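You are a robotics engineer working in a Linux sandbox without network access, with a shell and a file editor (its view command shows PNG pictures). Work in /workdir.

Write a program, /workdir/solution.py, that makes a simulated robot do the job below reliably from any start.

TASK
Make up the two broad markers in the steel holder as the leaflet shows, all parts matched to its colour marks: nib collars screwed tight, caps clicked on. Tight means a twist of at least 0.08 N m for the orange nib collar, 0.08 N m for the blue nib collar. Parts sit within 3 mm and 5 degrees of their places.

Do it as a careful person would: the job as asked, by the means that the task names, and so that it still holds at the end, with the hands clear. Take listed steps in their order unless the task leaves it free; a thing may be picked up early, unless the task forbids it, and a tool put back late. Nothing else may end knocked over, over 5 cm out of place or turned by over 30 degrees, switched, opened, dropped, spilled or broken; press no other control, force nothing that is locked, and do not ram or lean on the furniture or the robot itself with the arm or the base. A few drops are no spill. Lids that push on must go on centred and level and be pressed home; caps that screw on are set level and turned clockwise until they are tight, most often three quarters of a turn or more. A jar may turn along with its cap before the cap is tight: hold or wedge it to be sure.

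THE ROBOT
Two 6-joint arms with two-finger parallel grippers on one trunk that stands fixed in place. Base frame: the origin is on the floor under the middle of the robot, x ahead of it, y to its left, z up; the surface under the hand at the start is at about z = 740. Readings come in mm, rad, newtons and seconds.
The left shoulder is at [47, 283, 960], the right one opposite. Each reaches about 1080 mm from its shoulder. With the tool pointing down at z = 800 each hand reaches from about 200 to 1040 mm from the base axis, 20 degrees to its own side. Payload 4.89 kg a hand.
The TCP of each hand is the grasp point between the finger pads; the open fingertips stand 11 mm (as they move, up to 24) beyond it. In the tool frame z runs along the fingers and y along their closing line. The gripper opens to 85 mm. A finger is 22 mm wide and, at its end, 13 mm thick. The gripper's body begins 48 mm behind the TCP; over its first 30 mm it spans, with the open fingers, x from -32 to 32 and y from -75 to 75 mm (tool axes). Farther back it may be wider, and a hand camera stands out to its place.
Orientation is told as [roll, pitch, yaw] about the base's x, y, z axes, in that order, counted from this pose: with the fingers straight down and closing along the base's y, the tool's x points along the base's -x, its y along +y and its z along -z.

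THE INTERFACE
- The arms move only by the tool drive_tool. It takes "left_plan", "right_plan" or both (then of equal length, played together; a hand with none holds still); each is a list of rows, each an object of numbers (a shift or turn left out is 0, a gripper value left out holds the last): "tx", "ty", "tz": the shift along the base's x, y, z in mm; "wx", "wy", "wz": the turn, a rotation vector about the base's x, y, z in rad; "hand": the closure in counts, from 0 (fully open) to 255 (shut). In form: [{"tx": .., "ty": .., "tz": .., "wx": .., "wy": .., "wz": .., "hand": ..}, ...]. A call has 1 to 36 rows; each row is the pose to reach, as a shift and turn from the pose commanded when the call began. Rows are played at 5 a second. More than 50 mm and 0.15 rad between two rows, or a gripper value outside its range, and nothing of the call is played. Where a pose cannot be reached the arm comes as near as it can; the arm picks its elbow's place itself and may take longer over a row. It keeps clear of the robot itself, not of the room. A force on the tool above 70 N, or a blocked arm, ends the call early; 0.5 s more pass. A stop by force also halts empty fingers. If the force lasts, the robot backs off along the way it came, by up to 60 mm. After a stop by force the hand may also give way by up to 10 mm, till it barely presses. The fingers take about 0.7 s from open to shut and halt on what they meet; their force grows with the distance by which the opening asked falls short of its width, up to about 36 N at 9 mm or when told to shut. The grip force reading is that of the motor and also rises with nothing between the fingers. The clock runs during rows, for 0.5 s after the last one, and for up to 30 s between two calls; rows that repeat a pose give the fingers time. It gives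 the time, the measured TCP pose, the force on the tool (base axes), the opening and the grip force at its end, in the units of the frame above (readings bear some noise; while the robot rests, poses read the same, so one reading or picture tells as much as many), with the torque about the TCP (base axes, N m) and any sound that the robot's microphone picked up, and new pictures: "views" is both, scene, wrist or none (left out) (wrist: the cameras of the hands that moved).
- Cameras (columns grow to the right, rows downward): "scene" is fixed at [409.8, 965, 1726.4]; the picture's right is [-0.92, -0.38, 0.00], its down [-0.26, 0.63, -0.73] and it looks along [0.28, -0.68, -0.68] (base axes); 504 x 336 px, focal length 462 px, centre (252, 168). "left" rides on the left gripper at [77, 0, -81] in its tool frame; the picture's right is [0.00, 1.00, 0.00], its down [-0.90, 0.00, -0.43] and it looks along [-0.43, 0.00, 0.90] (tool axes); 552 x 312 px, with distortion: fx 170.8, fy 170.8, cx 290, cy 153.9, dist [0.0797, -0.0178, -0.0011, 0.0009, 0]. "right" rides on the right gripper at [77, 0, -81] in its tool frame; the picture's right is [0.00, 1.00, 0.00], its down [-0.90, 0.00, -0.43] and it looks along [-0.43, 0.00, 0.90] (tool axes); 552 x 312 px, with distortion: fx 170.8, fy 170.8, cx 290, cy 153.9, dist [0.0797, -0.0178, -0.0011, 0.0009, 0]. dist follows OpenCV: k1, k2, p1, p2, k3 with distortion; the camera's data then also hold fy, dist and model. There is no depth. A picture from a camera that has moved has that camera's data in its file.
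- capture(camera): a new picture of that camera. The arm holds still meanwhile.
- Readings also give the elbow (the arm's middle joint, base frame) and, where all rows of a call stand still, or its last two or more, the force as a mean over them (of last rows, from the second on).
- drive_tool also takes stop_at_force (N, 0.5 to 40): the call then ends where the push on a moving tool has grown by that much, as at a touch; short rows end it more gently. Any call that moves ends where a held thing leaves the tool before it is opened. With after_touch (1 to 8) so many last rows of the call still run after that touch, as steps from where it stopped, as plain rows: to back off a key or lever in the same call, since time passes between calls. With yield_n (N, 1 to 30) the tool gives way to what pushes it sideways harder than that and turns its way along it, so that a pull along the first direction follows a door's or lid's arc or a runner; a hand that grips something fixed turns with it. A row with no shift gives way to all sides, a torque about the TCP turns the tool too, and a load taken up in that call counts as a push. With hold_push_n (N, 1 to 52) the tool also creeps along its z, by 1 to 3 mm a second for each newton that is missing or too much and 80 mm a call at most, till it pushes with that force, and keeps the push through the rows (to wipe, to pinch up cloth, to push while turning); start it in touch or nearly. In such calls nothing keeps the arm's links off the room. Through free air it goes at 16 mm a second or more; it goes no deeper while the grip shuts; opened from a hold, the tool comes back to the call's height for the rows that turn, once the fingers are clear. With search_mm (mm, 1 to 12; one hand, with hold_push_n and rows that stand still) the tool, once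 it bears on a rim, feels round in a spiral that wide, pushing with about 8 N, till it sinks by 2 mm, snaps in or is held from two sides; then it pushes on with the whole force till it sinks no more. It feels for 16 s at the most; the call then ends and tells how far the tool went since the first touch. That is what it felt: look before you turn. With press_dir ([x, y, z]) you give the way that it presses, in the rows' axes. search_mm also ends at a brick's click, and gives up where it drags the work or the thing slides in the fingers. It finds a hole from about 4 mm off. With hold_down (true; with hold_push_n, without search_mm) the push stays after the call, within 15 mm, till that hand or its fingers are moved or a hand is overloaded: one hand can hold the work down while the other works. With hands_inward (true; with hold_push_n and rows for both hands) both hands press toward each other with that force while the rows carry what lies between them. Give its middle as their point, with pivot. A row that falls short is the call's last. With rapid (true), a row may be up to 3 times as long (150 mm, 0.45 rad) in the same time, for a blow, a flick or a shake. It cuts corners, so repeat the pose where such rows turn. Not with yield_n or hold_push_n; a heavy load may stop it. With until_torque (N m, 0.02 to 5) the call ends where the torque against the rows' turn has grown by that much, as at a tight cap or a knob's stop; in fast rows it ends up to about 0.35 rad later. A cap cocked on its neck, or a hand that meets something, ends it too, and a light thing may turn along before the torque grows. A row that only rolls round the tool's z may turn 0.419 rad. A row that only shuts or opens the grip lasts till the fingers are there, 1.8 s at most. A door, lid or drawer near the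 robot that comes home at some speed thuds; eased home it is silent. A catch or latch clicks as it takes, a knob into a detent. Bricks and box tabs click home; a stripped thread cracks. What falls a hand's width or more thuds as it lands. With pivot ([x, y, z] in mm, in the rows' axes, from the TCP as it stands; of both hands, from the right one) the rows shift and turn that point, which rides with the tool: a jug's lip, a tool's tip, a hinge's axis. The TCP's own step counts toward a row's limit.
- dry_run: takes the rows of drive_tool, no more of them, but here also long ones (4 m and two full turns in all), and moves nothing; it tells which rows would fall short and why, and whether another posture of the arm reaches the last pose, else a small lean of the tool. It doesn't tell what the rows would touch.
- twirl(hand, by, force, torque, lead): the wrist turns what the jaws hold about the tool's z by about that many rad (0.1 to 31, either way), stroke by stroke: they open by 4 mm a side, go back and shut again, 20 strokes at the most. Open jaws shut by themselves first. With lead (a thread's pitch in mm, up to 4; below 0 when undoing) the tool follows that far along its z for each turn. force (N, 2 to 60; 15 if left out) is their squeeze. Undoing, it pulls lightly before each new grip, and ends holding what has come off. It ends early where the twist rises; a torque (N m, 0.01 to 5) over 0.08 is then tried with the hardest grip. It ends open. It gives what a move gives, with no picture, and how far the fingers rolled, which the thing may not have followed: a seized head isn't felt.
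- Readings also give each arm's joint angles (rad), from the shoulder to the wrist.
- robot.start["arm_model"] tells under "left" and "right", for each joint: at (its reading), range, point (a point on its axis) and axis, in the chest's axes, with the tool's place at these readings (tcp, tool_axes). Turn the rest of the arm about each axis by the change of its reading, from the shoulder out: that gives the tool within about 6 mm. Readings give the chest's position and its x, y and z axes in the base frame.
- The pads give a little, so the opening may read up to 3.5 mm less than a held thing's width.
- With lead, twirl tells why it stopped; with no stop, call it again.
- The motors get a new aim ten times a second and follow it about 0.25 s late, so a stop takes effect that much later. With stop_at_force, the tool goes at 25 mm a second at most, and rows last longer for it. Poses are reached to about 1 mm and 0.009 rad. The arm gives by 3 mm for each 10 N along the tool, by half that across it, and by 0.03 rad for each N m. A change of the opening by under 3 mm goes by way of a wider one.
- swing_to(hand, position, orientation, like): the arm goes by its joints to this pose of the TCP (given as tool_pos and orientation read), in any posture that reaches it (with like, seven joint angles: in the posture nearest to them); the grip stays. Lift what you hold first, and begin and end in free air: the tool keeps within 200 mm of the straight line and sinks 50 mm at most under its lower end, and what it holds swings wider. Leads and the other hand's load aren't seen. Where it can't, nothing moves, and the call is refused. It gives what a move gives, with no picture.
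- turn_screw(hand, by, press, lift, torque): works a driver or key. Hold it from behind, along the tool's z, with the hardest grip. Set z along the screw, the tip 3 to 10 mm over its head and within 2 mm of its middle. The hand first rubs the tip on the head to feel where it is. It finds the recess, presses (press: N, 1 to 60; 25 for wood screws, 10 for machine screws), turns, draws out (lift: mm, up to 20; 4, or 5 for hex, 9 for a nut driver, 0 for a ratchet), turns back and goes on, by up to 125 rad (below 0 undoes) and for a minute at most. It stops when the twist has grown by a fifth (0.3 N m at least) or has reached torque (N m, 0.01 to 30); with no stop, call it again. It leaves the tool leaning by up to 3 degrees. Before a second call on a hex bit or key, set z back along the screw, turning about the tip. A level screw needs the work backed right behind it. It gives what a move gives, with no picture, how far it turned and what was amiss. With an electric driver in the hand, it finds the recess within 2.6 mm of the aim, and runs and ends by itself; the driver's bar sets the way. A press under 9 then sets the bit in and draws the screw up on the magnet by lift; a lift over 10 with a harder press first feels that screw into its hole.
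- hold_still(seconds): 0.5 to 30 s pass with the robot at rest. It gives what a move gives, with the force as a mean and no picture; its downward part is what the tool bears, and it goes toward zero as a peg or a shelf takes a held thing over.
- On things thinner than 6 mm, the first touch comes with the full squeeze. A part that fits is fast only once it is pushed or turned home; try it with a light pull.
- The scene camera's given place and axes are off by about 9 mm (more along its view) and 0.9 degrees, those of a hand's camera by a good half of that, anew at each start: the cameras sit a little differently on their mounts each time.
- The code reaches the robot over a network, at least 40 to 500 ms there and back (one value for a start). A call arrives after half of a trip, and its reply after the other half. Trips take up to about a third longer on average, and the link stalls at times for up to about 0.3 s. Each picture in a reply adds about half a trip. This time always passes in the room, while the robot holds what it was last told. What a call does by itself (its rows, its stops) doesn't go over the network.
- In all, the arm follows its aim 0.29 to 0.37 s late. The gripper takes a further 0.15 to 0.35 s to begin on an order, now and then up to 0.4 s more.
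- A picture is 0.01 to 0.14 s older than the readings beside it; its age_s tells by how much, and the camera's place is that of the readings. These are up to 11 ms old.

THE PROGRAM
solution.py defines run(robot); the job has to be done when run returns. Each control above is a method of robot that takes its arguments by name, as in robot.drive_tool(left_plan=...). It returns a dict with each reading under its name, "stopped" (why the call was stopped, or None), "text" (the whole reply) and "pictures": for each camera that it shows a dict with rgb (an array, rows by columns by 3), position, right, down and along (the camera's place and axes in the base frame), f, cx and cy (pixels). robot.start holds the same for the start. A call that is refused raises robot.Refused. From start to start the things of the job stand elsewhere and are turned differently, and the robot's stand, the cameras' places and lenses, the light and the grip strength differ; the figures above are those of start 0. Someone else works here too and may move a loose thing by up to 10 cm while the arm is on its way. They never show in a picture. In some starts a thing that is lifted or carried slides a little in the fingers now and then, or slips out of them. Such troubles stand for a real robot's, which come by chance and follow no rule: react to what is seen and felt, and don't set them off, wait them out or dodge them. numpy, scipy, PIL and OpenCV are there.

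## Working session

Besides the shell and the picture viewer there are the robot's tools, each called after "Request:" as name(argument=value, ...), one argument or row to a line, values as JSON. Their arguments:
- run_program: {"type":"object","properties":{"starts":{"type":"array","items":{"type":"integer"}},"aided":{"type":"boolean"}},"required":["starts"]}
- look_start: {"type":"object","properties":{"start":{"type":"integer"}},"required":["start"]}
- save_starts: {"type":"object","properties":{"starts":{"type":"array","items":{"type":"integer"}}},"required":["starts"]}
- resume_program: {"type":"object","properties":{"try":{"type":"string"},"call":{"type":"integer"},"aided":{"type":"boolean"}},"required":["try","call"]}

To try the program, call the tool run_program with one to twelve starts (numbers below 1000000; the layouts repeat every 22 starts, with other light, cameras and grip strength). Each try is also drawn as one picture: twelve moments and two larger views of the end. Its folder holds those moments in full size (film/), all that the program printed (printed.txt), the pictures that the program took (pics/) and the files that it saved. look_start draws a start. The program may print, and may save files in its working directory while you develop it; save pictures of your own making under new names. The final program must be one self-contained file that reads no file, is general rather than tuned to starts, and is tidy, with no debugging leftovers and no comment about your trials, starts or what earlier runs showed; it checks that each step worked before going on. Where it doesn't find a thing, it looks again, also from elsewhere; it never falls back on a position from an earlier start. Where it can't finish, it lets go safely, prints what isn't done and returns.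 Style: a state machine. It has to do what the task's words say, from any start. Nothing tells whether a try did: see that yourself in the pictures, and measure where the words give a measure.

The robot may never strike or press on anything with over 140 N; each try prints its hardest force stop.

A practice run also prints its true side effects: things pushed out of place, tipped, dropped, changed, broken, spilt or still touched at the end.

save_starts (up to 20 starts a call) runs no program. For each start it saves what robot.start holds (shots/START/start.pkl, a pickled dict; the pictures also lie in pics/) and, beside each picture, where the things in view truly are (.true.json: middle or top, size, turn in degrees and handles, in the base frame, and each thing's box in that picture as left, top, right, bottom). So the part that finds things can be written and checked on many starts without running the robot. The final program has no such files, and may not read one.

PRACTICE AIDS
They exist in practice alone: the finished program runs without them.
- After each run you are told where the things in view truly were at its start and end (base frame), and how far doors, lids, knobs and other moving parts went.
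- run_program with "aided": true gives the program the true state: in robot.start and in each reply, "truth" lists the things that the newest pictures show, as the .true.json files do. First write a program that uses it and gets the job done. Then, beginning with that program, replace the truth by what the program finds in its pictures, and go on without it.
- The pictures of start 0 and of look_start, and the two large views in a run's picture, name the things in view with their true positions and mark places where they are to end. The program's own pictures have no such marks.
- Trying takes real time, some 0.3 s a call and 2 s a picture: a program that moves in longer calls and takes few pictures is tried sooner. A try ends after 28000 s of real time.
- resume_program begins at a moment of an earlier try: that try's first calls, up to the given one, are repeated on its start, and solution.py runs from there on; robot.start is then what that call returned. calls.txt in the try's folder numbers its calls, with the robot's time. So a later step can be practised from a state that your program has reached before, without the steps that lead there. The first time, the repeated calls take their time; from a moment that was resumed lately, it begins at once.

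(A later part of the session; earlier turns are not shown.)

```bash
cd /workdir && cat src/e_scene.py
```

```text
# ---------------------------------------------------------------- the workplace

def spin_about_z(points, yaws):
    """The points turned about z by each of the yaws: an array of yaws by points by 3."""
    cos, sin = np.cos(yaws)[:, None], np.sin(yaws)[:, None]
    x, y, z = points.T
    return np.stack([cos * x - sin * y, sin * x + cos * y, z + 0 * cos], -1)


class Scene:
    """What is known about the things on the table."""

    def __init__(self):
        self.holder = self.leaflet = None
        self.parts = [Part(colour, kind) for kind in KINDS for colour in COLOURS]
        self.random = np.random.default_rng(1)

    def part(self, colour, kind):
        return next(part for part in self.parts if (part.colour, part.kind) == (colour, kind))

    def missing(self):
        return [part for part in self.parts if part.pose is None]

    def fixtures(self):
        boxes = [(0, (3000, 3000), TABLE_LEVEL), (40, (130, 230), BOARD_LEVEL), (0, (39, 82), BOARD_LEVEL + 9),
                 (0, (31, 74), 0), (BLOCK_X, (17, 60), BLOCK_LEVEL)]
        place, pose = self.holder.place, self.holder.pose
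        return [Solid(carry(pose, (x, 0, 0)), place[3], half, place[2] + top) for x, half, top in boxes]

    def solids(self, without=()):
        parts = [part.solid() for part in self.parts if part.pose is not None and part not in without]
        return self.fixtures() + parts + ([self.leaflet] if self.leaflet else [])

    def level(self, points):
        """The height of what a thing at these places would rest on."""
        return np.max([np.where(solid.aside(points) < 0, solid.top, 0) for solid in self.fixtures()], 0)

    def slots(self):
        return [self.holder.pose @ frame(origin=(BLOCK_X, y, SLOT_LEVEL)) for y in (SLOT_Y, -SLOT_Y)]

    def seat(self, part):
        """Where the part belongs: in its socket, or on the axis of the barrel that stands there."""
        seat, barrel = self.holder.seat(part.colour, part.kind), self.part(part.colour, "barrel")
        if barrel.seated:
            seat[:2, 3] = barrel.pose[:2, 3]
        return seat

    def release_pose(self, part):
        """Where the fingers can let go; a cartridge slides the last bit into its barrel by itself."""
        return shifted(self.seat(part), Z * 16 * (part.kind == "cartridge"))

    def round_seat(self, part):
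        """The solids round a part's seat, with what is built there cut off where the part will cover it."""
        stack = [other for other in self.parts if other.colour == part.colour and other.seated and other is not part]
        solids = self.solids(stack + [part])
        if stack:
            solids.append(stack[0].solid())
            if part.kind != "cartridge":
                solids[-1].top = self.seat(part)[2, 3]
        return solids

    def take_in(self, view):
        """Keeps a new picture, and forgets each loose part that is no longer where it was."""
        for part in self.parts:
            if part.pose is not None and not part.seated and self.presence(part, view) < 0.3:
                print(f"the {part} is no longer where it was")
                part.lose()
            part.views = part.views[-19:] + [view]
            if part.pose is not None:
                view.paint_out(view.bare, part)

    def presence(self, part, view):
        """The share of the part's coloured surface that shows its colour; 1 where the view can't tell."""
        shape, points = part.shape, carry(part.pose, part.shape.points)
        facing = shape.exposure(unit(view.eye - part.middle)[None] @ part.pose[:3, :3])[0] * shape.coloured
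        pixels = view.project(points)
        hits = sample(view.mask[part.colour], pixels)
        seen = facing * sample(view.free, pixels) * np.maximum(sample(view.lit, pixels), hits)
        seen *= in_sight(view, points, self.solids([part]))
        return seen @ hits / seen.sum() if seen.sum() > 0.5 * facing.sum() and view.scale(part.middle) > 0.4 else 1.0

    def track_holder(self, view):
        """Follows small shifts of the holder, with what stands in it; tells whether it is still there."""
        holder, place, before = self.holder, self.holder.place, self.holder.pose
        visible = sample(view.bare, view.project(carry(before, holder.points))).mean()
        if holder.adjust([view], spread=(1, 1, 0.05, 0.01))[0] < 0.4 * visible or visible < 0.2:
            holder.place = place
            return visible < 0.2
        for part in self.parts:
            if part.seated:
                part.pose = holder.pose @ inverse(before) @ part.pose
        return True

    def track_barrel(self, colour, views):
        """Fits the place of a seated barrel within the play of its socket; tells whether it is there."""
        marker = [part for part in self.parts if part.colour == colour]
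        hiding = self.solids(marker)
        return fit_part(marker[0], views, (0.7, 0.7, 0, 0, 0, 0.02), hiding)[0] > 0.35

    def fit_in_seat(self, part, views):
        """Looks for the part on the axis of its seat; sets its pose and tells whether it is there."""
        seat, options = self.seat(part), {"solids": self.round_seat(part)}
        spread = (0.7, 0.7, 2, 0.005, 0.005, 0.02 if part.shape.square else 0.4)
        share, pose = best_fit(part, [shifted(seat, Z * lift) for lift in np.arange(0, part.shape.entry + 4, 4)], views, spread, **options)
        if part.kind == "collar":
            share, pose = best_fit(part, [pose @ frame(turn(Z * k * np.pi / 4)) for k in range(4)], views, spread, **options)
        part.pose = pose
        return share > 0.35

    def over_seat(self, part):
        return part.pose[2, 3] - self.seat(part)[2, 3]

    def find_leaflet(self, views):
        """Searches behind the board for the place where the leaflet's coloured drawings match."""
        best = np.array([*carry(self.holder.pose, (330, 0, 0))[:2], self.holder.place[3]])
        table, lean = self.holder.place[2] + TABLE_LEVEL, LEAFLET_LEAN
        for steps, counts in (((10, 10, 0.07), (15, 28, 8)), ((3, 3, 0.02), (4, 4, 4))):
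            places = best + steps * np.array(list(itertools.product(*(range(-n, n + 1) for n in counts))))
            score = 0.0
            for colour, spots in LEAFLET_PRINT.items():
                spots = np.array([(up * np.sin(lean), across, table + up * np.cos(lean)) for across, up in spots])
                points = spin_about_z(spots, places[:, 2]) + (places * (1, 1, 0))[:, None]
                hits, seen = 0.0, 0.5
                for view in views:
                    pixels = view.project(points)
                    hits = hits + sample(cv2.blur(view.mask[colour], (3, 3)) * view.free, pixels)
                    seen = seen + sample(view.free, pixels)
                score = score + (hits / seen).mean(1) / len(COLOURS)
            best = places[score.argmax()]
        if score.max() > 0.4:
            centre = np.array([*best[:2], table]) + turn(Z * best[2]) @ X * LEAFLET_HALF[0]
            self.leaflet = Leaflet(centre, best[2], LEAFLET_HALF, table + LEAFLET_HEIGHT)
        return self.leaflet is not None

    def evidence(self, view, part):
        """Two maps: where the part's colour is seen and unexplained, and where the picture can tell."""
        telling = view.free * np.maximum(view.lit, view.mask[part.colour])
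        for other in self.parts:
            if other is not part and other.pose is not None:
                view.paint_out(telling, other)
        for colour in COLOURS:
            if colour != part.colour:
                telling *= 1 - view.mask[colour]
        return view.mask[part.colour] * telling, telling

    def seeds(self, part, views, maps):
        """Places where the views agree that something of the part's colour rests."""
        grid = np.stack(np.meshgrid(np.arange(-230.0, 380, 5), np.arange(-620.0, 620, 5), [0.0]), -1)[:, :, 0]
        grid = carry(self.holder.pose, grid)
        grid[..., 2] = self.level(grid) + part.shape.width / 2
        hits, seen = 0.0, 1.0
        for view, (coloured, telling) in zip(views, maps):
            pixels = view.project(grid)
            hits, seen = hits + sample(coloured, pixels), seen + sample(telling, pixels)
        votes = cv2.GaussianBlur(hits / seen, (0, 0), part.shape.width / 25)
        if self.leaflet:
            votes[self.leaflet.distance(grid) < 0] = 0
        peaks = (votes > max(0.2, 0.4 * votes.max())) & (votes >= cv2.dilate(votes, np.ones((9, 9))))
        return grid[peaks][np.argsort(-votes[peaks])[:4]]

    def climb(self, part, seed, lean, views, maps):
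        """Resting poses near a seed that agree best with the colour maps, each with its agreement."""
        shape, tries = part.shape, 12
        rest = frame(turn(Y * lean)) @ frame(origin=-13 * Z)
        rest = shifted(rest, -Z * carry(rest, shape.corners)[:, 2].min())
        best = np.array([(*seed[:2], yaw) for yaw in np.arange(8 if lean else 3) * np.pi / 4])
        for size in (1.0, 0.8, 0.6, 0.4, 0.25, 0.15):
            steps = self.random.normal(size=(len(best), tries, 3)) * size * (7, 7, 0.3)
            steps[:, 0] = 0
            places = (best[:, None] + steps).reshape(-1, 3)
            origins = np.c_[places[:, :2], self.level(places)]
            points = spin_about_z(carry(rest, shape.points), places[:, 2]) + origins[:, None]
            axes = spin_about_z(rest[:3, :3].T, places[:, 2])
            gain, area = 0.0, 0.04
            for view, (coloured, telling) in zip(views, maps):
                facing = shape.exposure((axes * unit(view.eye - origins)[:, None]).sum(2))
                pixels = view.project(points)
                hits, seen = sample(coloured, pixels), sample(telling, pixels)
                gain = gain + (facing * np.where(shape.coloured, 2 * hits - seen, -0.7 * hits)).sum(1)
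                area = area + (facing * shape.coloured * (0.75 * seen + 0.25)).sum(1)
            winners = np.arange(len(best)) * tries + gain.reshape(-1, tries).argmax(1)
            best = places[winners]
        winners = winners[np.argsort(-gain[winners])[:3 if lean else 1]]
        return [(gain[k] / area[k], frame(turn(Z * places[k, 2]), origins[k]) @ rest) for k in winners]

    def find_part(self, part, views):
        """Searches the whole table for a part; sets its pose if one place fits well."""
        part.pose = None
        solids = self.solids()
        maps = [self.evidence(view, part) for view in views]
        guesses = [(1.0, slot) for slot in self.slots()] if part.kind == "cartridge" else []
        best, best_share = None, 0.55
        for searching in (False, True):
            for seed in self.seeds(part, views, maps) if searching else ():
                useful = [k for k, view in enumerate(views) if view.sees(seed) and in_sight(view, seed[None], solids)[0]]
                useful = sorted(useful, key=lambda k: np.linalg.norm(views[k].eye - seed))[:8]
                for lean in part.shape.leans if useful else ():
                    guesses += self.climb(part, seed, lean, [views[k] for k in useful], [maps[k] for k in useful])
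            for agreement, pose in sorted(guesses, key=lambda guess: -guess[0])[:7]:
                trial = Part(part.colour, part.kind, pose)
                share = self.refine(trial, views, solids) if agreement > 0.1 else 0.0
                if share > best_share:
                    best, best_share = trial.pose, share
            if best is not None:
                break
            guesses = []
        part.pose = best

    def hollowness(self, cap, views):
        """How dark each end of a cap is against its lit side: foot and top, or None where it isn't seen."""
        shape, solids, ends = cap.shape, self.solids([cap]), []
        side = carry(cap.pose, prism(circle(13), 12, 25))
        for height, outward in ((0, -cap.axis), (shape.height, cap.axis)):
            face, ratios = carry(cap.pose, prism(circle(3, 6), height, height, circle(7, 6))), []
            for view in views:
                facing = unit(view.eye - face[0]) @ outward
                if facing * view.scale(face[0]) > 0.25 and facing > 0.4 and view.sees(face).all() and in_sight(view, face, solids).all():
                    brightness = view.image.max(2)
                    ratios.append(np.median(sample(brightness, view.project(face)))
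                                  / max(np.percentile(sample(brightness * view.mask[cap.colour], view.project(side)), 90), 1))
            ends.append(np.median(ratios) if ratios else None)
        return ends

    def rested(self, part):
        """The resting pose on a level surface that is nearest to the part's pose."""
        shape, axis = part.shape, part.axis
        lean = min([*shape.leans, np.pi], key=lambda lean: abs(lean - angle_between(axis, Z)))
        rotation = turn(Z * np.arctan2(axis[1], axis[0])) @ turn(Y * lean)
        if not (shape.square and 0 < lean < np.pi):
            rotation = rotation @ turn(Z * np.arctan2(*(part.pose[:3, 0] @ rotation)[1::-1]))
        pose = frame(rotation, part.middle - rotation @ shape.middle)
        corners = carry(pose, shape.corners if lean == np.pi else shape.pieces[0][0])
        levels = self.level(corners)
        if part.kind == "cartridge" and lean in (0, np.pi):
            levels = np.r_[levels, self.slots()[0][2, 3]]
        drops = levels + OUTLINE_INSET - corners[:, 2].min()
        return shifted(pose, Z * drops[np.abs(drops).argmin()])

    def refine(self, part, views, solids):
        """Fits a loose part, resting level if that fits as well; returns the share of its edges that fit."""
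        views = sorted([view for view in views if view.sees(carry(part.pose, part.shape.corners)).mean() > 0.3],
                       key=lambda view: np.linalg.norm(view.eye - part.middle))[:8]
        share, count = fit_part(part, views, (6, 6, 2, 0.1, 0.1, 0.3), solids, reaches=(4, 3, 2, 1.5))
        level = Part(part.colour, part.kind, self.rested(part))
        level_share, _ = fit_part(level, views, (4, 4, 0.1, 0, 0, 0.2), solids)
        if level_share > share - (0.25 if angle_between(part.axis, level.axis) < 0.1 else 0.08):
            part.pose, share = level.pose, level_share
        return share * count / (count + 8)
```

```bash
cd /workdir && cat src/f_arm.py src/g_plan.py
```

```text
# ---------------------------------------------------------------- the arms

ROW_SHIFT, ROW_TURN, ROWS_PER_CALL = 42.0, 0.12, 34
ROLL_LIMIT, REACH_RESERVE = 2.9, 4.0
THREAD_PITCH, TIGHT_TORQUE = 3.0, 0.18


def tool_pose(position, yaw=0.0, lean=(0, 0, 0)):
    return frame(turn(lean) @ turn(Z * yaw) @ TOOL_DOWN, position)


def lean_and_yaw(tool):
    lean = turn_onto(-Z, tool[:3, 2])
    return lean, turn_vector(turn(-lean) @ tool[:3, :3] @ TOOL_DOWN)[2]


def blend(start, end, share):
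    rotation = turn(turn_vector(end[:3, :3] @ start[:3, :3].T) * share) @ start[:3, :3]
    return frame(rotation, start[:3, 3] + share * (end[:3, 3] - start[:3, 3]))


def apart(start, end):
    """The distance and the angle between two poses."""
    return np.linalg.norm(end[:3, 3] - start[:3, 3]), np.linalg.norm(turn_vector(end[:3, :3] @ start[:3, :3].T))


def paced(poses, speed=1.0):
    """One pose for each row along a chain of poses, starting and ending gently."""
    efforts = [max(shift / ROW_SHIFT, angle / ROW_TURN) + 1e-9 for shift, angle in map(apart, poses, poses[1:])]
    marks = np.r_[0, np.cumsum(efforts)]
    for count in itertools.count(1):
        rates = np.minimum(speed, np.minimum(0.4 * np.arange(1, count + 1), 0.2 * np.arange(count, 0, -1)))
        if rates.sum() >= marks[-1]:
            break
    places = np.interp(np.cumsum(rates) / rates.sum() * marks[-1], marks, np.arange(len(poses)))
    firsts = np.minimum(places.astype(int), len(poses) - 2)
    return [blend(poses[first], poses[first + 1], place - first) for first, place in zip(firsts, places)]


def arched(heights):
    """The lowest profile over the given heights that has no dips."""
    heights = np.maximum(heights, np.maximum(np.r_[heights[1:], heights[-1]], np.r_[heights[0], heights[:-1]]))
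    return np.minimum(np.maximum.accumulate(heights), np.maximum.accumulate(heights[::-1])[::-1])


class Arm:
    """One arm: its readings, its geometry and its moves."""

    def __init__(self, robot, side):
        self.robot, self.side, self.sign, self.camera = robot, side, SIDES[side], Camera()
        start, model = robot.start, robot.start["arm_model"][side]
        chest = frame(np.array(start["chest axes"]).T, start["chest position"])
        self.shoulder, _, _, elbow, forearm_end, knuckle, _ = carry(chest, model["point"])
        tcp, across, along = carry(chest, model["tcp"]), chest[:3, :3] @ model["axis"][1], chest[:3, :3] @ model["tool_axes"][2]
        self.hand_length = (tcp - knuckle) @ along
        self.wrist_length = np.linalg.norm(tcp - self.hand_length * along - knuckle)
        self.offset = (knuckle - self.shoulder) @ across
        self.upper, self.lower = (np.linalg.norm(np.cross(link, across)) for link in (elbow - self.shoulder, forearm_end - elbow))
        self.mount, self.bias = None, np.eye(4)
        self.held, self.grip, self.snapped = None, None, False
        self.read(start)
        self.aim = self.pose
        self.home = tool_pose((520, 470 * self.sign, 1010))

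    def read(self, reply):
        rotation = Rotation.from_euler("xyz", reply[self.side + "_orientation"]).as_matrix() @ TOOL_DOWN
        self.reading = frame(rotation, reply[self.side + "_tool_pos"])
        self.force, self.gap = np.array(reply[self.side + "_force"]), reply[self.side + "_finger_gap"]
        self.snapped |= any(line.startswith("heard") and "snap" in line for line in reply["text"].splitlines())
        return reply

    @property
    def pose(self):
        return self.reading @ self.bias

    def view(self, reply=None):
        """A picture of the hand camera. Its place tells the tool's pose more finely than the readings do."""
        reply = self.read(reply) if reply else self.send([np.eye(4)], relative=True, views="wrist")
        picture = reply["pictures"][self.side]
        if self.mount is None:
            self.mount = inverse(self.reading) @ camera_pose(picture)
        self.bias = inverse(self.reading) @ camera_pose(picture) @ inverse(self.mount)
        view = View(picture, self.camera, self.pose, self.gap)
        if self.held:
            self.held.pose = view.tool @ self.grip
            view.paint_out(view.free, self.held)
        return view

    @property
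    def parked(self):
        return apart(self.aim, self.home)[0] < 30

    def spheres(self, opening=None):
        """Spheres in the tool's frame that cover the hand and what it holds."""
        gaps = (self.gap, self.gap if opening is None else opening)
        points = carry(self.grip, np.r_[self.held.shape.corners, self.held.shape.points[::3]]) if self.held else np.zeros((0, 3))
        return np.r_[hand_spheres(max(gaps), min(gaps)), np.c_[points, np.full(len(points), 5.0)]]

    def posture(self, tools):
        """For an array of tool poses: the reach to spare, the last joint's angle, and spheres round the links."""
        along = tools[..., :3, 2]
        wrist = tools[..., :3, 3] - self.hand_length * along
        x, y, _ = np.moveaxis(wrist - self.shoulder, -1, 0)
        heading = np.arctan2(y, x) - np.arcsin(np.clip(self.offset / np.hypot(x, y), -1, 1))
        across = np.stack([-np.sin(heading), np.cos(heading), 0 * heading], -1)
        link = np.cross(along, across)
        singular = np.linalg.norm(link, axis=-1) < 0.35
        link = unit(link + 1e-9)
        knuckle = wrist - self.wrist_length * link
        end = knuckle - self.offset * across
        span = np.linalg.norm(end - self.shoulder, axis=-1, keepdims=True)
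        outward = (end - self.shoulder) / span
        forward = (self.upper ** 2 - self.lower ** 2 + span ** 2) / (2 * span)
        elbow = self.shoulder + forward * outward + np.sqrt(np.maximum(self.upper ** 2 - forward ** 2, 0)) * np.cross(outward, across)
        centres = [wrist + 70 * along, wrist, wrist - 40 * along, (wrist + knuckle) / 2, knuckle, knuckle - 30 * link, (knuckle + end) / 2]
        centres += [end + share * (elbow - end) for share in np.arange(6) / 8]
        spare = np.where(singular, -1.0, self.upper + self.lower - REACH_RESERVE - span[..., 0])
        roll = np.arctan2((tools[..., :3, 1] * link).sum(-1), -(tools[..., :3, 0] * link).sum(-1))
        return spare, roll, np.stack(centres, -2)

    def reaches(self, tools):
        spare, roll, _ = self.posture(tools)
        return (spare > 0) & (np.abs(roll) < ROLL_LIMIT)

    def row(self, start, pose):
        move = np.r_[pose[:3, 3] - start[:3, 3], turn_vector(pose[:3, :3] @ start[:3, :3].T)]
        return dict(zip(("tx", "ty", "tz", "wx", "wy", "wz"), map(float, move)))

    def send(self, poses, opening=None, relative=False, **options):
        """One call of drive_tool. Relative poses are corrections that leave the aim as it is."""
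        rows = [self.row(np.eye(4) if relative else self.aim, pose) for pose in poses]
        if opening is not None:
            rows[0]["hand"] = int(np.clip((85.2 - opening) / 0.3347, 0, 255))
        reply = self.read(self.robot.drive_tool(**{self.side + "_plan": rows}, **options))
        if reply["stopped"] or "hold_push_n" in options or "out of reach" in reply["text"]:
            self.aim = self.pose
        elif not relative:
            self.aim = poses[-1]
        if self.held and self.gap < 5:
            raise Trouble(f"the {self.held} left the fingers")
        return reply

    def follow(self, poses, opening=None, **options):
        """Plays one pose per row, in as many calls as it takes; returns why it was stopped, if it was."""
        while poses:
            within = [apart(self.aim, pose)[1] < 1.9 for pose in poses[:ROWS_PER_CALL]]
            count = within.index(False) if False in within else len(within)
            reply = self.send(poses[:count] + poses[count - 1:count], opening, **options)
            if reply["stopped"] or "out of reach" in reply["text"]:
                return reply["stopped"] or "out of reach"
            poses = poses[count:]
        return None

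    def move(self, *legs, opening=None, speed=1.0):
        """Moves along chains of poses, slowing down between one chain and the next."""
        poses, start = [], self.aim
        for leg in legs:
            poses += paced([start, *leg], speed)
            start = poses[-1]
        stopped = self.follow(poses, opening)
        if stopped:
            raise Trouble(f"the {self.side} arm was stopped: {stopped}")

    def feel(self, target, force, speed=0.12):
        """Moves straight to a pose until something resists; tells whether it touched."""
        return bool(self.follow(paced([self.aim, target], speed), stop_at_force=force))

    def settle(self, target, within=1.0, point=(0, 0, 0)):
        """Goes slowly to a pose near by and corrects by the readings until a point on the tool is in place."""
        if apart(self.aim, target)[0] > 0.5 or apart(self.aim, target)[1] > 0.005:
            self.move([target], speed=0.25)
        for attempt in range(7):
            error, angle = carry(target, point) - carry(self.pose, point), apart(self.pose, target)[1]
            if np.linalg.norm(error * (1, 1, 0.5)) < within + 0.1 * attempt and angle < 0.015:
                break
            rotation = turn_vector(target[:3, :3] @ self.pose[:3, :3].T) * (angle > 0.008)
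            shift = error - np.cross(rotation, target[:3, :3] @ point)
            self.send([frame(turn(0.6 * rotation), 0.6 * shift)], relative=True)

    def relieve(self):
        """Backs off upward until the tool no longer presses."""
        for _ in range(4):
            if self.force[2] < 2.0:
                break
            self.send([frame(origin=Z * min(0.3 * self.force[2], 8))] * 3, relative=True)
        self.aim = self.pose

    def push(self, force, **options):
        """Presses straight down with a force, then backs off till it barely touches."""
        self.send([np.eye(4)] * 5, relative=True, hold_push_n=force, press_dir=[0, 0, -1], **options)
        self.relieve()

    def twirl(self, angle):
        """Turns what is between the fingers clockwise; tells whether it became tight."""
        reply = self.read(self.robot.twirl(hand=self.side, by=float(angle), force=20, torque=TIGHT_TORQUE, lead=THREAD_PITCH))
        self.aim = self.pose
        return "rose to the torque" in reply["text"]

    def set_fingers(self, opening):
        self.held = None
        self.send([np.eye(4)], opening, relative=True)

    def route(self, goal, solids, spheres, margin=16.0):
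        """A chain of poses from above the present pose to above the goal that clears all solids, or None."""
        start = self.aim
        nest = np.array([620.0, 230.0 * self.sign, max(start[2, 3], goal[2, 3])])
        detour = [start, frame(start[:3, :3], nest), frame(goal[:3, :3], nest), goal]
        for keys, extra_turn in itertools.product(([start, goal], detour), (0, 1)):
            poses = []
            for first, last in zip(keys, keys[1:]):
                (lean, yaw), (last_lean, last_yaw) = lean_and_yaw(first), lean_and_yaw(last)
                swing = (last_yaw - yaw + np.pi) % (2 * np.pi) - np.pi
                swing -= extra_turn * 2 * np.pi * np.sign(swing) * (abs(swing) > 1e-6)
                steps = 2 + int(max(apart(first, last)[0] / 15, (abs(swing) + np.linalg.norm(last_lean - lean)) / 0.1))
                poses += [tool_pose(first[:3, 3] + share * (last - first)[:3, 3], yaw + share * swing, lean + share * (last_lean - lean))
                          for share in np.linspace(0, 1, steps)]
            poses = np.array(poses)
            poses[:, 2, 3] = arched(poses[:, 2, 3] + self.lifts(poses, spheres, solids, margin))
            spare, roll, _ = self.posture(poses)
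            if spare.min() > -2 and np.abs(roll[1:]).max() < ROLL_LIMIT + 0.1 and np.abs(np.diff(roll)).max() < 1:
                return list(poses)
        return None

    def body(self, tools, spheres):
        """Centres and radii of the spheres of the hand and the links at each of the tool poses."""
        links = self.posture(tools)[2]
        hand = spheres[:, :3] @ np.swapaxes(tools[:, :3, :3], 1, 2) + tools[:, None, :3, 3]
        return np.concatenate([hand, links], 1), np.r_[spheres[:, 3], np.full(links.shape[1], 52.0)]

    def lifts(self, tools, spheres, solids, margin):
        """How far each of the tool poses must be raised to pass over the solids."""
        centres, radii = self.body(tools, spheres)
        return np.max([(solid.cover(centres, radii + margin) - centres[..., 2]).max(1) for solid in solids], 0, initial=0)

    def clearance(self, tools, spheres, solids):
        """The least distance between the arm and the solids at each of the tool poses, up to 30 mm."""
        centres, radii = self.body(tools, spheres)
        least, lowest = np.full(len(tools), 30.0), (centres[..., 2] - radii).min(0)
        for solid in solids:
            low = lowest < solid.top + 30
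            if low.any():
                least = np.minimum(least, (solid.distance(centres[:, low]) - radii[low]).min(1))
        return least


# ---------------------------------------------------------------- planning

LEAST_CLEARANCE, STEEPEST_LEAN, LEG_COST = 2.4, np.radians(92), 4.0


@functools.cache
def grips_for(kind):
    """Ways to hold a kind of part across its axis: its poses in the tool's frame, and a cost for each."""
    shape = SHAPES[kind]
    tip, stations = fingertip(shape.width), np.arange(shape.hold[0] + 0.5, shape.hold[1], 1.0)
    grips, costs = [], []
    for degrees in range(-165, 181, 15):
        rotation = turn(Y * np.radians(180 - degrees))
        depths = (0,) if degrees % 180 == 0 else (-5, -2, 1, 4, 7, 10, 14, 19)
        for depth, height in itertools.product(depths, np.arange(shape.hold[0] - 2, shape.hold[1] + 3, 5 if depths[0] else 2)):
            grip = frame(rotation, Z * (tip - depth) - rotation @ Z * height)
            line = carry(grip, stations[:, None] * Z)
            inside = np.min([11 - np.abs(line[:, 0]), tip - line[:, 2], line[:, 2] - tip + 37], 0)
            surface = carry(grip, shape.points)
            crowded = any(((surface > np.add(low, -4)) & (surface < np.add(high, 4))).all(1).any() for low, high in BODY_BOXES)
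            length, bite = (inside > 0).sum(), inside.max()
            if length >= 7 and bite > 2 and not crowded:
                grips.append(grip)
                costs.append((max(24 - length, 0) / 9) ** 2 + (max(8 - bite, 0) / 4) ** 2)
    return np.array(grips), np.array(costs)


def line_up(tool, grip, pose, square):
    """The tool pose near the given one at which a part held with this grip lies in the pose."""
    held = tool @ grip
    rotation = turn(turn_onto(held[:3, 2], pose[:3, 2])) @ held[:3, :3]
    if square:
        spin = np.arctan2(*(rotation[:, 0] @ pose[:3, :3])[1::-1])
        rotation = rotation @ turn(-Z * ((spin + np.pi / 4) % (np.pi / 2) - np.pi / 4))
    return frame(rotation, pose[:3, 3]) @ inverse(grip)


def between_pads(grip, shape):
    """The nearest grip that flat pads allow: the part's axis lies in the plane midway between them."""
    rotation = turn(Y * np.arctan2(grip[0, 2], grip[2, 2]))
    return frame(rotation, carry(grip, shape.middle) * (1, 0, 1) - rotation @ shape.middle)


class Site:
    """A pose of a part, with the cost for each arm and grip to take it there or leave it there.

    Costs start as lower bounds; the clearance is added only for the grips that the search asks about."""

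    def __init__(self, pose, shape, grips, arms, solids, lift):
        self.pose, self.arms, self.solids = pose, arms, solids
        self.spheres = hand_spheres(shape.opening, shape.width)
        if shape.square:
            spins = np.arange(4) * np.pi / 2
        elif abs(pose[2, 2]) > 0.99:
            spins = np.arange(24) * np.pi / 12
        else:
            spins = np.arctan2(pose[2, 1], pose[2, 0]) + np.array([0, np.pi])
        self.tools = np.array([pose @ frame(turn(Z * spin)) for spin in spins]) @ np.linalg.inv(grips)[:, None]
        lean = np.arccos(np.clip(-self.tools[..., 2, 2], -1, 1))
        tips = self.tools[..., 2, 3] + fingertip(shape.width) * self.tools[..., 2, 2] - 11 * np.abs(self.tools[..., 2, 0])
        floor = max(solid.top for solid in solids if solid.aside(carry(pose, shape.middle)) < 0 and solid.top < pose[2, 3] + 1)
        usable = (lean < STEEPEST_LEAN) & (np.abs(self.tools[..., 2, 1]) < 0.26) & (tips > floor + LEAST_CLEARANCE)
        raised = self.tools.copy()
        raised[..., 2, 3] += lift
        self.costs = []
        for arm in arms:
            spare, roll, _ = arm.posture(self.tools)
            spare = np.minimum(spare, arm.posture(raised)[0])
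            cost = (lean / 0.8) ** 2 + (np.maximum(25 - spare, 0) / 20) ** 2 + 0.05 * roll ** 2 + np.maximum(np.abs(roll) - 2.3, 0) * 2
            self.costs.append(np.where(usable & (spare > 0) & (np.abs(roll) < ROLL_LIMIT), cost, np.inf))
        self.costs = np.array(self.costs)
        self.least, self.checked = self.costs.min(2), np.zeros((len(arms), len(grips)), bool)

    def check(self, arm, grip):
        costs = self.costs[arm, grip]
        possible = np.isfinite(costs)
        clearance = self.arms[arm].clearance(self.tools[grip, possible], self.spheres, self.solids)
        costs[possible] += np.where(clearance > LEAST_CLEARANCE, 3 / np.maximum(clearance - 1.4, 1), np.inf)
        self.least[arm, grip], self.checked[arm, grip] = costs.min(), True

    def tool(self, arm, grip):
        return self.tools[grip, self.costs[arm, grip].argmin()]


@dataclass
class Leg:
    """One move of a part from where it is to its seat, or to a resting place on the way."""
    arm: Arm
    grip: np.ndarray
    take: np.ndarray
    leave: np.ndarray
    rest: np.ndarray
    cost: float


def cheapest_chain(first, rests, last, grip_costs):
    """The cheapest way from the first site to the last by up to two rests, as (cost, hops).

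    Each hop is an arm, a grip and the site that it leads to. With no last site any rest will do."""
    tables = np.array([site.least for site in rests]).reshape(-1, *first.least.shape)
    onward = [last.least if last else tables.min(0, initial=np.inf)]
    choices = [None if last else tables.argmin(0)]
    for _ in range(2 if rests and last else 0):
        totals = tables + (tables + onward[-1] + grip_costs + LEG_COST).min((1, 2))[:, None, None]
        onward.append(totals.min(0))
        choices.append(totals.argmin(0))
    totals = [(first.least + table + grip_costs).min() for table in onward]
    hops, site = [], first
    for level in range(int(np.argmin(totals)), -1, -1):
        arm, grip = np.unravel_index((site.least + onward[level] + grip_costs).argmin(), site.least.shape)
        site = last if choices[level] is None else rests[choices[level][arm, grip]]
        hops.append((arm, grip, site))
    return min(totals), hops


class Planner:
    """Chooses the arm, the grip and, where one grip won't do, the resting places for a part."""

    def __init__(self, scene, arms):
        self.scene, self.arms = scene, arms

    def resting_poses(self, part):
        scene, shape = self.scene, part.shape
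        places = itertools.product(range(-60, 131, 15), [y for y in range(-330, 331, 15) if not 178 < abs(y) < 285])
        places = carry(scene.holder.pose, [(x, y, 0) for x, y in places])
        places[:, 2] = scene.level(places)
        room = np.min([solid.aside(places) for solid in scene.solids([part])[2:]], 0)
        poses = scene.slots() if part.kind == "cartridge" else []
        poses = [pose for pose in poses if all(other is part or other.pose is None or apart(other.pose, pose)[0] > 20 for other in scene.parts)]
        for arm in self.arms:
            merit = np.minimum(room, 110) - 0.2 * np.linalg.norm(places[:, :2] - (700, 170 * arm.sign), axis=1)
            place = places[np.where(room > shape.height / 2 + 12, merit, -np.inf).argmax()]
            stands = [] if part.kind == "cartridge" else [(0, 0), (np.pi / 4, 0)][:1 + shape.square]
            for yaw, lean in stands + [(yaw, np.pi / 2) for yaw in np.arange(8) * np.pi / 4]:
                rotation = turn(Z * yaw) @ turn(Y * lean)
                poses.append(frame(rotation, place + (shape.width / 2 * Z - rotation @ shape.middle if lean else 0)))
        return poses

    def plan(self, part, to_seat=True):
        """The next leg for a part that rests somewhere or is in a hand, or None."""
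        shape, solids = part.shape, self.scene.solids([part])
        grips, grip_costs = grips_for(part.kind)
        holding = next((arm for arm in self.arms if arm.held is part), None)
        if holding:
            grips, grip_costs = np.r_[[between_pads(holding.grip, shape)], grips], np.r_[0, grip_costs]
        first = Site(part.pose, shape, grips, self.arms, solids, 70)
        if holding:
            first.least[:], first.checked[:] = np.inf, True
            first.least[self.arms.index(holding), 0] = 0
        last = Site(self.scene.release_pose(part), shape, grips, self.arms, self.scene.round_seat(part), shape.entry + 20) if to_seat else None
        cost, hops = self.search(first, [], last, grip_costs) if last else (np.inf, [])
        if cost > LEG_COST + 3:
            rests = [Site(pose, shape, grips, self.arms, solids, 70) for pose in self.resting_poses(part)]
            cost, hops = self.search(first, rests, last, grip_costs)
        if not np.isfinite(cost):
            return None
        arm, grip, site = hops[0]
        return Leg(self.arms[arm], grips[grip], first.tool(arm, grip), site.tool(arm, grip), None if site is last else site.pose, cost)

    @staticmethod
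    def search(first, rests, last, grip_costs):
        while True:
            cost, hops = cheapest_chain(first, rests, last, grip_costs)
            starts = [first] + [site for _, _, site in hops]
            pending = [(site, arm, grip) for start, (arm, grip, end) in zip(starts, hops) for site in (start, end) if not site.checked[arm, grip]]
            if not pending or not np.isfinite(cost):
                return cost, hops
            for site, arm, grip in pending:
                if not site.checked[arm, grip]:
                    site.check(arm, grip)
```

```bash
cd /workdir && cat src/h_crew.py src/i_job.py
```

```text
# ---------------------------------------------------------------- moving about and looking

BLANKET = Solid(np.zeros(3), 0.0, (3000, 3000), TABLE_GUESS + 110)  # covers whatever may stand unseen on the table
VIEW_LEANS = [0 * X] + [size * turn(Z * k * np.pi / 4) @ X for size in (0.35, 0.7) for k in range(8)]
VIEW_TURNS = np.array([tool_pose((0, 0, 0), k * np.pi / 8, lean) for k in range(16) for lean in VIEW_LEANS])


class Crew:
    """Both arms at the table. One moves at a time, and each picture keeps the scene up to date."""

    def __init__(self, robot, scene):
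        self.scene, self.arms = scene, [Arm(robot, side) for side in SIDES]
        for arm in self.arms:
            scene.take_in(arm.view(robot.start))

    def obstacles(self, arm):
        if self.scene.holder is None:
            return [BLANKET]
        return self.scene.solids([arm.held]) + [BLANKET] * bool(self.scene.missing())

    def travel(self, arm, goal, opening=None):
        """Parks the other arm, then takes this one up, across and down to a pose."""
        for other in self.arms:
            if other is not arm:
                self.park(other)
        self.fly(arm, goal, opening)

    def park(self, arm):
        if not arm.parked:
            self.fly(arm, arm.home)

    def fly(self, arm, goal, opening=None):
        chain = arm.route(goal, self.obstacles(arm), arm.spheres(opening))
        if chain is None:
            raise Trouble(f"the {arm.side} arm finds no free way")
        if apart(arm.aim, chain[0])[0] > 2:
            arm.move(chain[:1], speed=0.25)
        arm.move(chain[1:], [goal], opening=opening)

    def hover(self, arm, pose, opening=None):
        """Takes the hand to the lowest place over a pose where it is clear of everything."""
        spheres = arm.spheres() if opening is None else hand_spheres(opening, opening)
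        lift = arm.lifts(pose[None], spheres, self.obstacles(arm), 10.0)[0]
        self.travel(arm, shifted(pose, Z * lift), opening)

    def look(self, arm):
        view = arm.view()
        self.scene.take_in(view)
        return view

    def look_at(self, point, bearing, elevation, distance, arms=None):
        """Takes a picture of a point from the given direction, or from as near to that as an arm gets."""
        wanted = point + distance * turn(Z * bearing) @ turn(-Y * elevation) @ X
        options = []
        for arm, retreat in itertools.product(arms or self.arms, range(0, 241, 30)):
            eye = wanted + retreat * unit(arm.shoulder + (300, 0, 150) - wanted)
            cameras, tools = VIEW_TURNS @ arm.mount, VIEW_TURNS.copy()
            tools[:, :3, 3] = eye - cameras[:, :3, 3]
            sight = unit(point - eye) @ cameras[:, :3, :3]
            spare, roll, _ = arm.posture(tools)
            costs = (sight[:, 0] / 0.4) ** 2 + ((sight[:, 1] + 0.1) / 0.25) ** 2 + 4 * (1 + tools[:, 2, 2]) + 0.1 * roll ** 2
            costs += retreat / 20 + arm.parked + np.abs(eye[1] - arm.shoulder[1]) / 200
            usable = np.flatnonzero((spare > 10) & (np.abs(roll) < ROLL_LIMIT - 0.1) & (sight[:, 2] > 0.7))
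            options += [(costs[k], arm, tools[k]) for k in usable[np.argsort(costs[usable])[:12]]]
        for _, arm, tool in sorted(options, key=lambda option: option[0]):
            spheres, solids = arm.spheres(), self.obstacles(arm)
            if arm.clearance(tool[None], spheres, solids)[0] > 18 and arm.route(tool, solids, spheres):
                self.travel(arm, tool)
                return self.look(arm)
        raise Trouble("no arm can look there")


# ---------------------------------------------------------------- the job

SWEEP = [(720, 230), (880, 200), (880, -200), (720, -230), (700, 0), (760, 460), (760, -460), (1000, 0)]
CALIBRATION_VIEWS = [(1.5, 0.8), (0, 0.7), (0, 1.3), (-1.4, 1.15), (-2.5, 1.15)]  # bearing and elevation
SEARCH_ORDER = ("cartridge", "barrel", "cap", "collar")
CLICK_FORCES = (16, 22, 28)
SEATED_WITHIN = 1.8
PAD_MIDDLE = 12 * Z
TROUBLE_BUDGET, FAILURE_BUDGET = 30, 8


class Job:
    """The state machine. Each state is a method that does one step, checks it and returns the next state."""

    def __init__(self, robot):
        self.robot, self.scene = robot, Scene()
        self.crew = Crew(robot, self.scene)
        self.planner = Planner(self.scene, self.crew.arms)
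        self.part = self.leg = self.arm = None
        self.calibrated = self.fastened = False
        self.troubles = 0

    def run(self):
        state = self.survey
        while state:
            try:
                state = state()
            except (Trouble, self.robot.Refused) as trouble:
                print(f"{state.__name__}: {trouble}")
                self.troubles += 1
                state = self.after_trouble(state)
        undone = [str(part) for part in self.scene.parts if not part.done]
        print("not done: " + ", ".join(undone) if undone else "both markers are made up")

    def after_trouble(self, state):
        if state == self.finish:
            return None
        if state == self.give_up:
            return self.finish
        return self.recover if self.troubles <= TROUBLE_BUDGET else self.give_up

    # ------------------------------------------------------------ finding things

    def survey(self):
        """Looks over the table until the holder is found."""
        views = []
        for x, y in SWEEP:
            views.append(self.crew.look_at(np.array([x, y, TABLE_GUESS]), np.pi, 1.25, 360))
            holder = spot_holder(views) if len(views) >= 4 else None
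            if holder:
                self.scene.holder = holder
                return self.calibrate
        print("the holder is nowhere to be seen")
        return self.give_up

    def calibrate(self):
        """Views the holder from all round with each camera, to fix its place and the cameras' mounts."""
        holder = self.scene.holder
        for arm in sorted(self.crew.arms, key=lambda arm: arm.parked):
            for bearing, elevation in CALIBRATION_VIEWS:
                self.crew.look_at(holder.place[:3], np.pi + bearing * arm.sign, elevation, 225, [arm])
        views = self.scene.parts[0].views
        shares = fit_mounts(holder, views)[-2 * len(CALIBRATION_VIEWS):]
        if np.median(shares.reshape(2, -1), 1).min() < 0.45:
            self.scene.holder = None
            raise Trouble("the holder does not fit the pictures")
        for side in (0, 1, -1):
            if side:
                views = views + [self.crew.look_at(carry(holder.pose, (380, 150 * side, 60)), np.pi, 0.5, 520)]
            if self.scene.find_leaflet(views):
                break
        return self.locate

    def locate(self):
        """Finds the parts whose places are unknown, from new viewpoints as long as one is missing."""
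        for part in sorted(self.scene.missing(), key=lambda part: SEARCH_ORDER.index(part.kind)):
            if len(part.views) >= 2:
                self.scene.find_part(part, part.views)
        if not self.scene.missing():
            return self.choose
        part = self.scene.missing()[0]
        spots = [((x, y, TABLE_GUESS), np.pi, 1.3, 290) for x, y in SWEEP]
        if part.last_place is not None:
            spots = [((*part.last_place[:2], TABLE_GUESS), np.pi + bearing, 1.2, 290) for bearing in (0, 1.6, -1.6)] + spots
        if part.searches >= len(spots):
            print(f"the {part} is nowhere to be seen")
            return self.give_up
        part.searches += 1
        self.crew.look_at(*spots[part.searches - 1])
        return self.locate

    def examine(self):
        """Tells a cap's open end from its closed one: the open end looks dark."""
        cap = self.part
        for end, outward in enumerate((-cap.axis, cap.axis)):
            if outward[2] > -0.5 and self.scene.hollowness(cap, cap.views)[end] is None:
                upward = outward[2] > 0.7
                self.crew.look_at(cap.middle, np.pi if upward else np.arctan2(outward[1], outward[0]), 1.3 if upward else 0.75, 215)
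                if self.scene.missing():
                    return self.locate
        foot, top = (0.46 if brightness is None else brightness for brightness in self.scene.hollowness(cap, cap.views))
        if top < foot:
            cap.pose = cap.pose @ frame(turn(X * np.pi), Z * cap.shape.height)
        cap.ends_known = True
        return self.choose

    # ------------------------------------------------------------ moving a part

    def choose(self):
        """Picks the next part in the leaflet's order and plans how to take it."""
        if self.scene.missing():
            return self.locate
        if not self.due():
            return self.finish
        for part in sorted(self.due(), key=lambda part: (not part.seated, part.failures)):
            self.part = part
            if part.failures > FAILURE_BUDGET:
                return self.give_up
            if part.seated:
                return self.inspect
            if part.kind == "cap" and not part.ends_known:
                return self.examine
            if self.adopt(self.planner.plan(part)):
                return self.approach
        return self.make_room

    def due(self):
        """The parts that are still to do in the leaflet's present step."""
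        waiting = [part for part in self.scene.parts if not part.done]
        return [part for part in waiting if part.kind == waiting[0].kind]

    def adopt(self, leg):
        if leg:
            self.leg, self.arm = leg, leg.arm
        return bool(leg)

    def make_room(self):
        """Moves the nearest loose part out of the way of one that can't be taken."""
        blocked = self.part
        blocked.failures += 1
        others = [part for part in self.scene.parts if not part.seated and part is not blocked]
        for part in sorted(others, key=lambda part: np.linalg.norm(part.middle - blocked.middle))[:2]:
            if self.adopt(self.planner.plan(part, to_seat=False)):
                self.part = part
                return self.approach
        blocked.lose()
        raise Trouble(f"there is no way to take the {blocked}")

    def approach(self):
        """Brings the open hand over the part and aims the grip by two close pictures."""
        arm, part, leg, scene = self.arm, self.part, self.leg, self.scene
        planned, views = part.pose, []
        for distance in (70, 0):
            self.crew.hover(arm, shifted(leg.take, -distance * leg.take[:3, 2]), part.shape.opening)
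            views.append(self.crew.look(arm))
            if scene.missing():
                return self.locate
            if scene.refine(part, views, scene.solids([part])) < 0.45:
                part.lose()
                raise Trouble(f"the {part} does not fit the close picture")
            leg.take = line_up(leg.take, leg.grip, part.pose, part.shape.square)
        for other in scene.parts:
            if other is not part and not other.seated and np.linalg.norm(other.middle - part.middle) < 130:
                scene.refine(other, other.views, scene.solids([other]))
        spheres = hand_spheres(part.shape.opening, part.shape.width)
        if apart(planned, part.pose)[0] > 10 or arm.clearance(leg.take[None], spheres, scene.solids([part]))[0] < 1.2:
            raise Trouble(f"the planned grip no longer suits the {part}")
        return self.grasp

    def grasp(self):
        """Lowers the fingers round the part and shuts them."""
        arm, part, take = self.arm, self.part, self.leg.take
        arm.settle(shifted(take, Z * (arm.aim[2, 3] - take[2, 3])), 1.5)
        if arm.feel(take, 5):
            part.lose()
            raise Trouble(f"the hand touched something on the way down to the {part}")
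        arm.settle(take)
        arm.set_fingers(0)
        if abs(arm.gap - part.shape.width) > 3.5:
            gap = arm.gap
            arm.set_fingers(part.shape.opening)
            part.lose()
            raise Trouble(f"the fingers shut to {gap:.0f} mm instead of on the {part}")
        grip = inverse(arm.pose) @ part.pose
        arm.grip = line_up(np.eye(4), grip, between_pads(grip, part.shape), part.shape.square) @ grip
        arm.held, arm.snapped = part, False
        return self.transfer

    def see_grip(self, view, guesses, spread=(0.2, 0, 4, 0, 0.1, 0)):
        """How well the held part fits a picture, and its pose in the tool's frame. It may have slid down or swung."""
        across = view.tool[:3, 1]
        share, pose = best_fit(self.part, view.tool @ guesses, [view], spread, solids=self.scene.fixtures(),
                               axes=np.c_[np.cross(across, Z), across, Z], grip_point=carry(view.tool, PAD_MIDDLE))
        return share, inverse(view.tool) @ pose

    def update_grip(self, view):
        """Checks how the part lies in the fingers; returns how far it has slid."""
        old, corners = self.arm.grip, self.part.shape.corners
        share, new = self.see_grip(view, [old])
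        if share < 0.6:
            down = -view.tool[2, :3]
            slides = itertools.product(range(-3, 22, 3), np.arange(-6, 7) * 0.07)
            far_share, far = self.see_grip(view, [shifted(turned(old, Y * swing, PAD_MIDDLE), down * drop) for drop, swing in slides])
            new = far if far_share > share + 0.08 else new
        slide = np.linalg.norm(carry(new, corners) - carry(old, corners), axis=1).max()
        if slide < 2.0:
            return 0.0
        self.arm.grip, self.part.pose = new, view.tool @ new
        return slide

    def destination(self):
        """The tool's pose for letting go, and how far above it the part may first touch."""
        part, rest = self.part, self.leg.rest
        if rest is None:
            goal = self.scene.release_pose(part)
            entry = part.shape.entry + self.scene.seat(part)[2, 3] - goal[2, 3]
        else:
            goal, entry = rest, max(self.scene.level(rest[:3, 3]) - rest[2, 3], 0)
        return line_up(self.leg.leave, self.arm.grip, goal, part.shape.square), entry

    def transfer(self):
        """Carries the part near its destination, where one picture shows both the grip and the seat."""
        arm, part, scene = self.arm, self.part, self.scene
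        target, entry = self.destination()
        aside = -40 * unit(target[:3, 0] * (1, 1, 0) - 1e-6 * X) * (self.leg.rest is None)
        self.crew.hover(arm, shifted(target, Z * (entry + 25) + aside))
        view = self.crew.look(arm)
        if self.update_grip(view) > 4:
            print(f"the {part} has slid in the fingers")
            if not self.adopt(part in self.due() and self.planner.plan(part) or self.planner.plan(part, to_seat=False)):
                raise Trouble(f"the {part} can't be put down as it is held")
            return self.transfer
        if self.leg.rest is None:
            found = scene.track_holder(view)
            if part.kind != "barrel":
                found |= scene.track_barrel(part.colour, [view])
            if not found:
                raise Trouble("the holder is no longer where it was")
        return self.lower

    def lower(self):
        """Lowers the part by feel. Where it lands on a rim, it feels round for the opening.

        A cartridge would swing in the fingers if rubbed on the rim, so it is set down again a little aside."""
        arm, part, to_seat = self.arm, self.part, self.leg.rest is None
        target, entry = self.destination()
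        floor, play = (self.scene.seat(part), part.shape.play) if to_seat else (self.leg.rest, 5.0)
        slender = part.kind == "cartridge"
        bottom = target[2, 3] - (0 if slender and to_seat else 4)
        self.crew.travel(arm, shifted(target, Z * (entry + 12)))
        for attempt, aside in enumerate((0,) if entry == 0 else (0, 1.8, -1.8, 3.6, -3.6) if slender else (0, 0, 0)):
            if slender or attempt == 0:
                if attempt:
                    arm.move([shifted(arm.aim, Z * (target[2, 3] + entry + 4 - arm.aim[2, 3]))], speed=0.2)
                arm.settle(shifted(target, Z * (entry + 4) + aside * np.cross(target[:3, 1], Z)), 0.45, arm.grip[:3, 3])
            else:
                arm.push(10, search_mm=4)
            if arm.aim[2, 3] > bottom:
                arm.feel(shifted(arm.aim, Z * (bottom - arm.aim[2, 3])), 4, speed=0.055)
            arm.relieve()
            part.pose = arm.pose @ arm.grip
            if part.pose[2, 3] - floor[2, 3] < play:
                return self.click if to_seat and part.kind == "cap" else self.release
        raise Trouble(f"the {part} stopped {part.pose[2, 3] - floor[2, 3]:.0f} mm too high")

    def click(self):
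        """Pushes the cap home, harder and harder, until it is heard to snap."""
        for force in CLICK_FORCES:
            if not self.arm.snapped:
                self.arm.push(force)
        return self.release

    def release(self):
        arm, part = self.arm, self.part
        arm.set_fingers(part.shape.opening)
        part.views, part.seated = [], self.leg.rest is None
        if not part.seated:
            part.pose = self.scene.rested(part)
        self.fastened = part.kind in ("barrel", "cartridge") or part.kind == "cap" and arm.snapped
        return self.inspect if part.seated else self.choose

    # ------------------------------------------------------------ making fast

    def inspect(self):
        """Measures how the part stands in its seat and decides whether it needs more work."""
        part, scene = self.part, self.scene
        middle = carry(scene.seat(part), Z * (part.shape.height - 25))
        outward = np.sign(middle[1] - scene.holder.place[1])
        views = [self.crew.look_at(middle, np.pi - bearing * outward, 0.75, 185) for bearing in (0, 0.9)]
        if not scene.fit_in_seat(part, views):
            part.lose()
            raise Trouble(f"the {part} is not in its seat")
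        part.done = self.fastened and scene.over_seat(part) < SEATED_WITHIN
        if part.done:
            return self.choose
        part.failures += 1
        if part.failures > FAILURE_BUDGET:
            return self.give_up
        return self.screw if part.kind == "collar" else self.press

    def over_part(self, height, opening):
        """Brings a hand, pointing straight down, over the seated part; returns the pose at a height over its foot."""
        pose = tool_pose((*self.scene.seat(self.part)[:2, 3], self.part.pose[2, 3] + height))
        able = [arm for arm in self.crew.arms if arm.reaches(shifted(pose, Z * 70))]
        if not able:
            raise Trouble(f"no arm reaches the {self.part} from above")
        self.arm = min(able, key=lambda arm: arm.parked)
        self.crew.hover(self.arm, pose, opening)
        self.arm.settle(self.arm.aim)
        return pose

    def screw(self):
        """Turns the collar clockwise until the twist shows that it is tight."""
        part = self.part
        pose = self.over_part(30, part.shape.opening)
        if self.arm.feel(pose, 5):
            raise Trouble(f"the hand touched something on the way down to the {part}")
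        self.arm.settle(pose)
        turns = max(self.scene.over_seat(part), 0) / THREAD_PITCH + 0.75
        self.fastened = self.arm.twirl(2 * np.pi * min(turns, 4))
        self.arm.set_fingers(part.shape.opening)
        return self.inspect

    def press(self):
        """Presses the part home with the shut fingertips."""
        part = self.part
        pose = self.over_part(part.shape.height + fingertip(0), 1.0)
        self.arm.snapped = False
        self.arm.feel(shifted(pose, -4 * Z), 4)
        self.arm.push(CLICK_FORCES[-1] if part.kind == "cap" else 8)
        self.fastened = True
        return self.inspect

    # ------------------------------------------------------------ trouble and ending

    def recover(self):
        """Takes stock after a step that failed."""
        if self.scene.holder is None:
            return self.survey
        arm, part = self.arm, self.part
        if arm is None:
            return self.locate
        part.failures += 1
        if arm.held and arm.gap < 5:
            part.pose = arm.pose @ arm.grip
            arm.set_fingers(part.shape.opening)
            over_seat = self.leg.rest is None and np.linalg.norm((part.pose - self.scene.seat(part))[:2, 3]) < 10
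            if over_seat:
                return self.release
            part.lose()
        arm.relieve()
        if not arm.held:
            return self.choose
        if part.failures > FAILURE_BUDGET:
            return self.give_up
        if part.failures % 2 == 0:
            self.adopt(self.planner.plan(part, to_seat=False))
        return self.transfer

    def give_up(self):
        """Puts down what a hand still holds."""
        arm = self.arm
        if arm and arm.held:
            if arm.gap > 5 and self.adopt(self.planner.plan(arm.held, to_seat=False)):
                self.crew.travel(arm, shifted(self.leg.leave, Z * 45))
            if arm.gap > 5:
                arm.feel(shifted(arm.aim, -Z * (arm.aim[2, 3] - TABLE_GUESS)), 4)
            arm.set_fingers(arm.held.shape.opening)
        return self.finish

    def finish(self):
        for arm in sorted(self.crew.arms, key=lambda arm: arm is not self.arm):
            self.crew.park(arm)
        return None


def run(robot):
    Job(robot).run()
```

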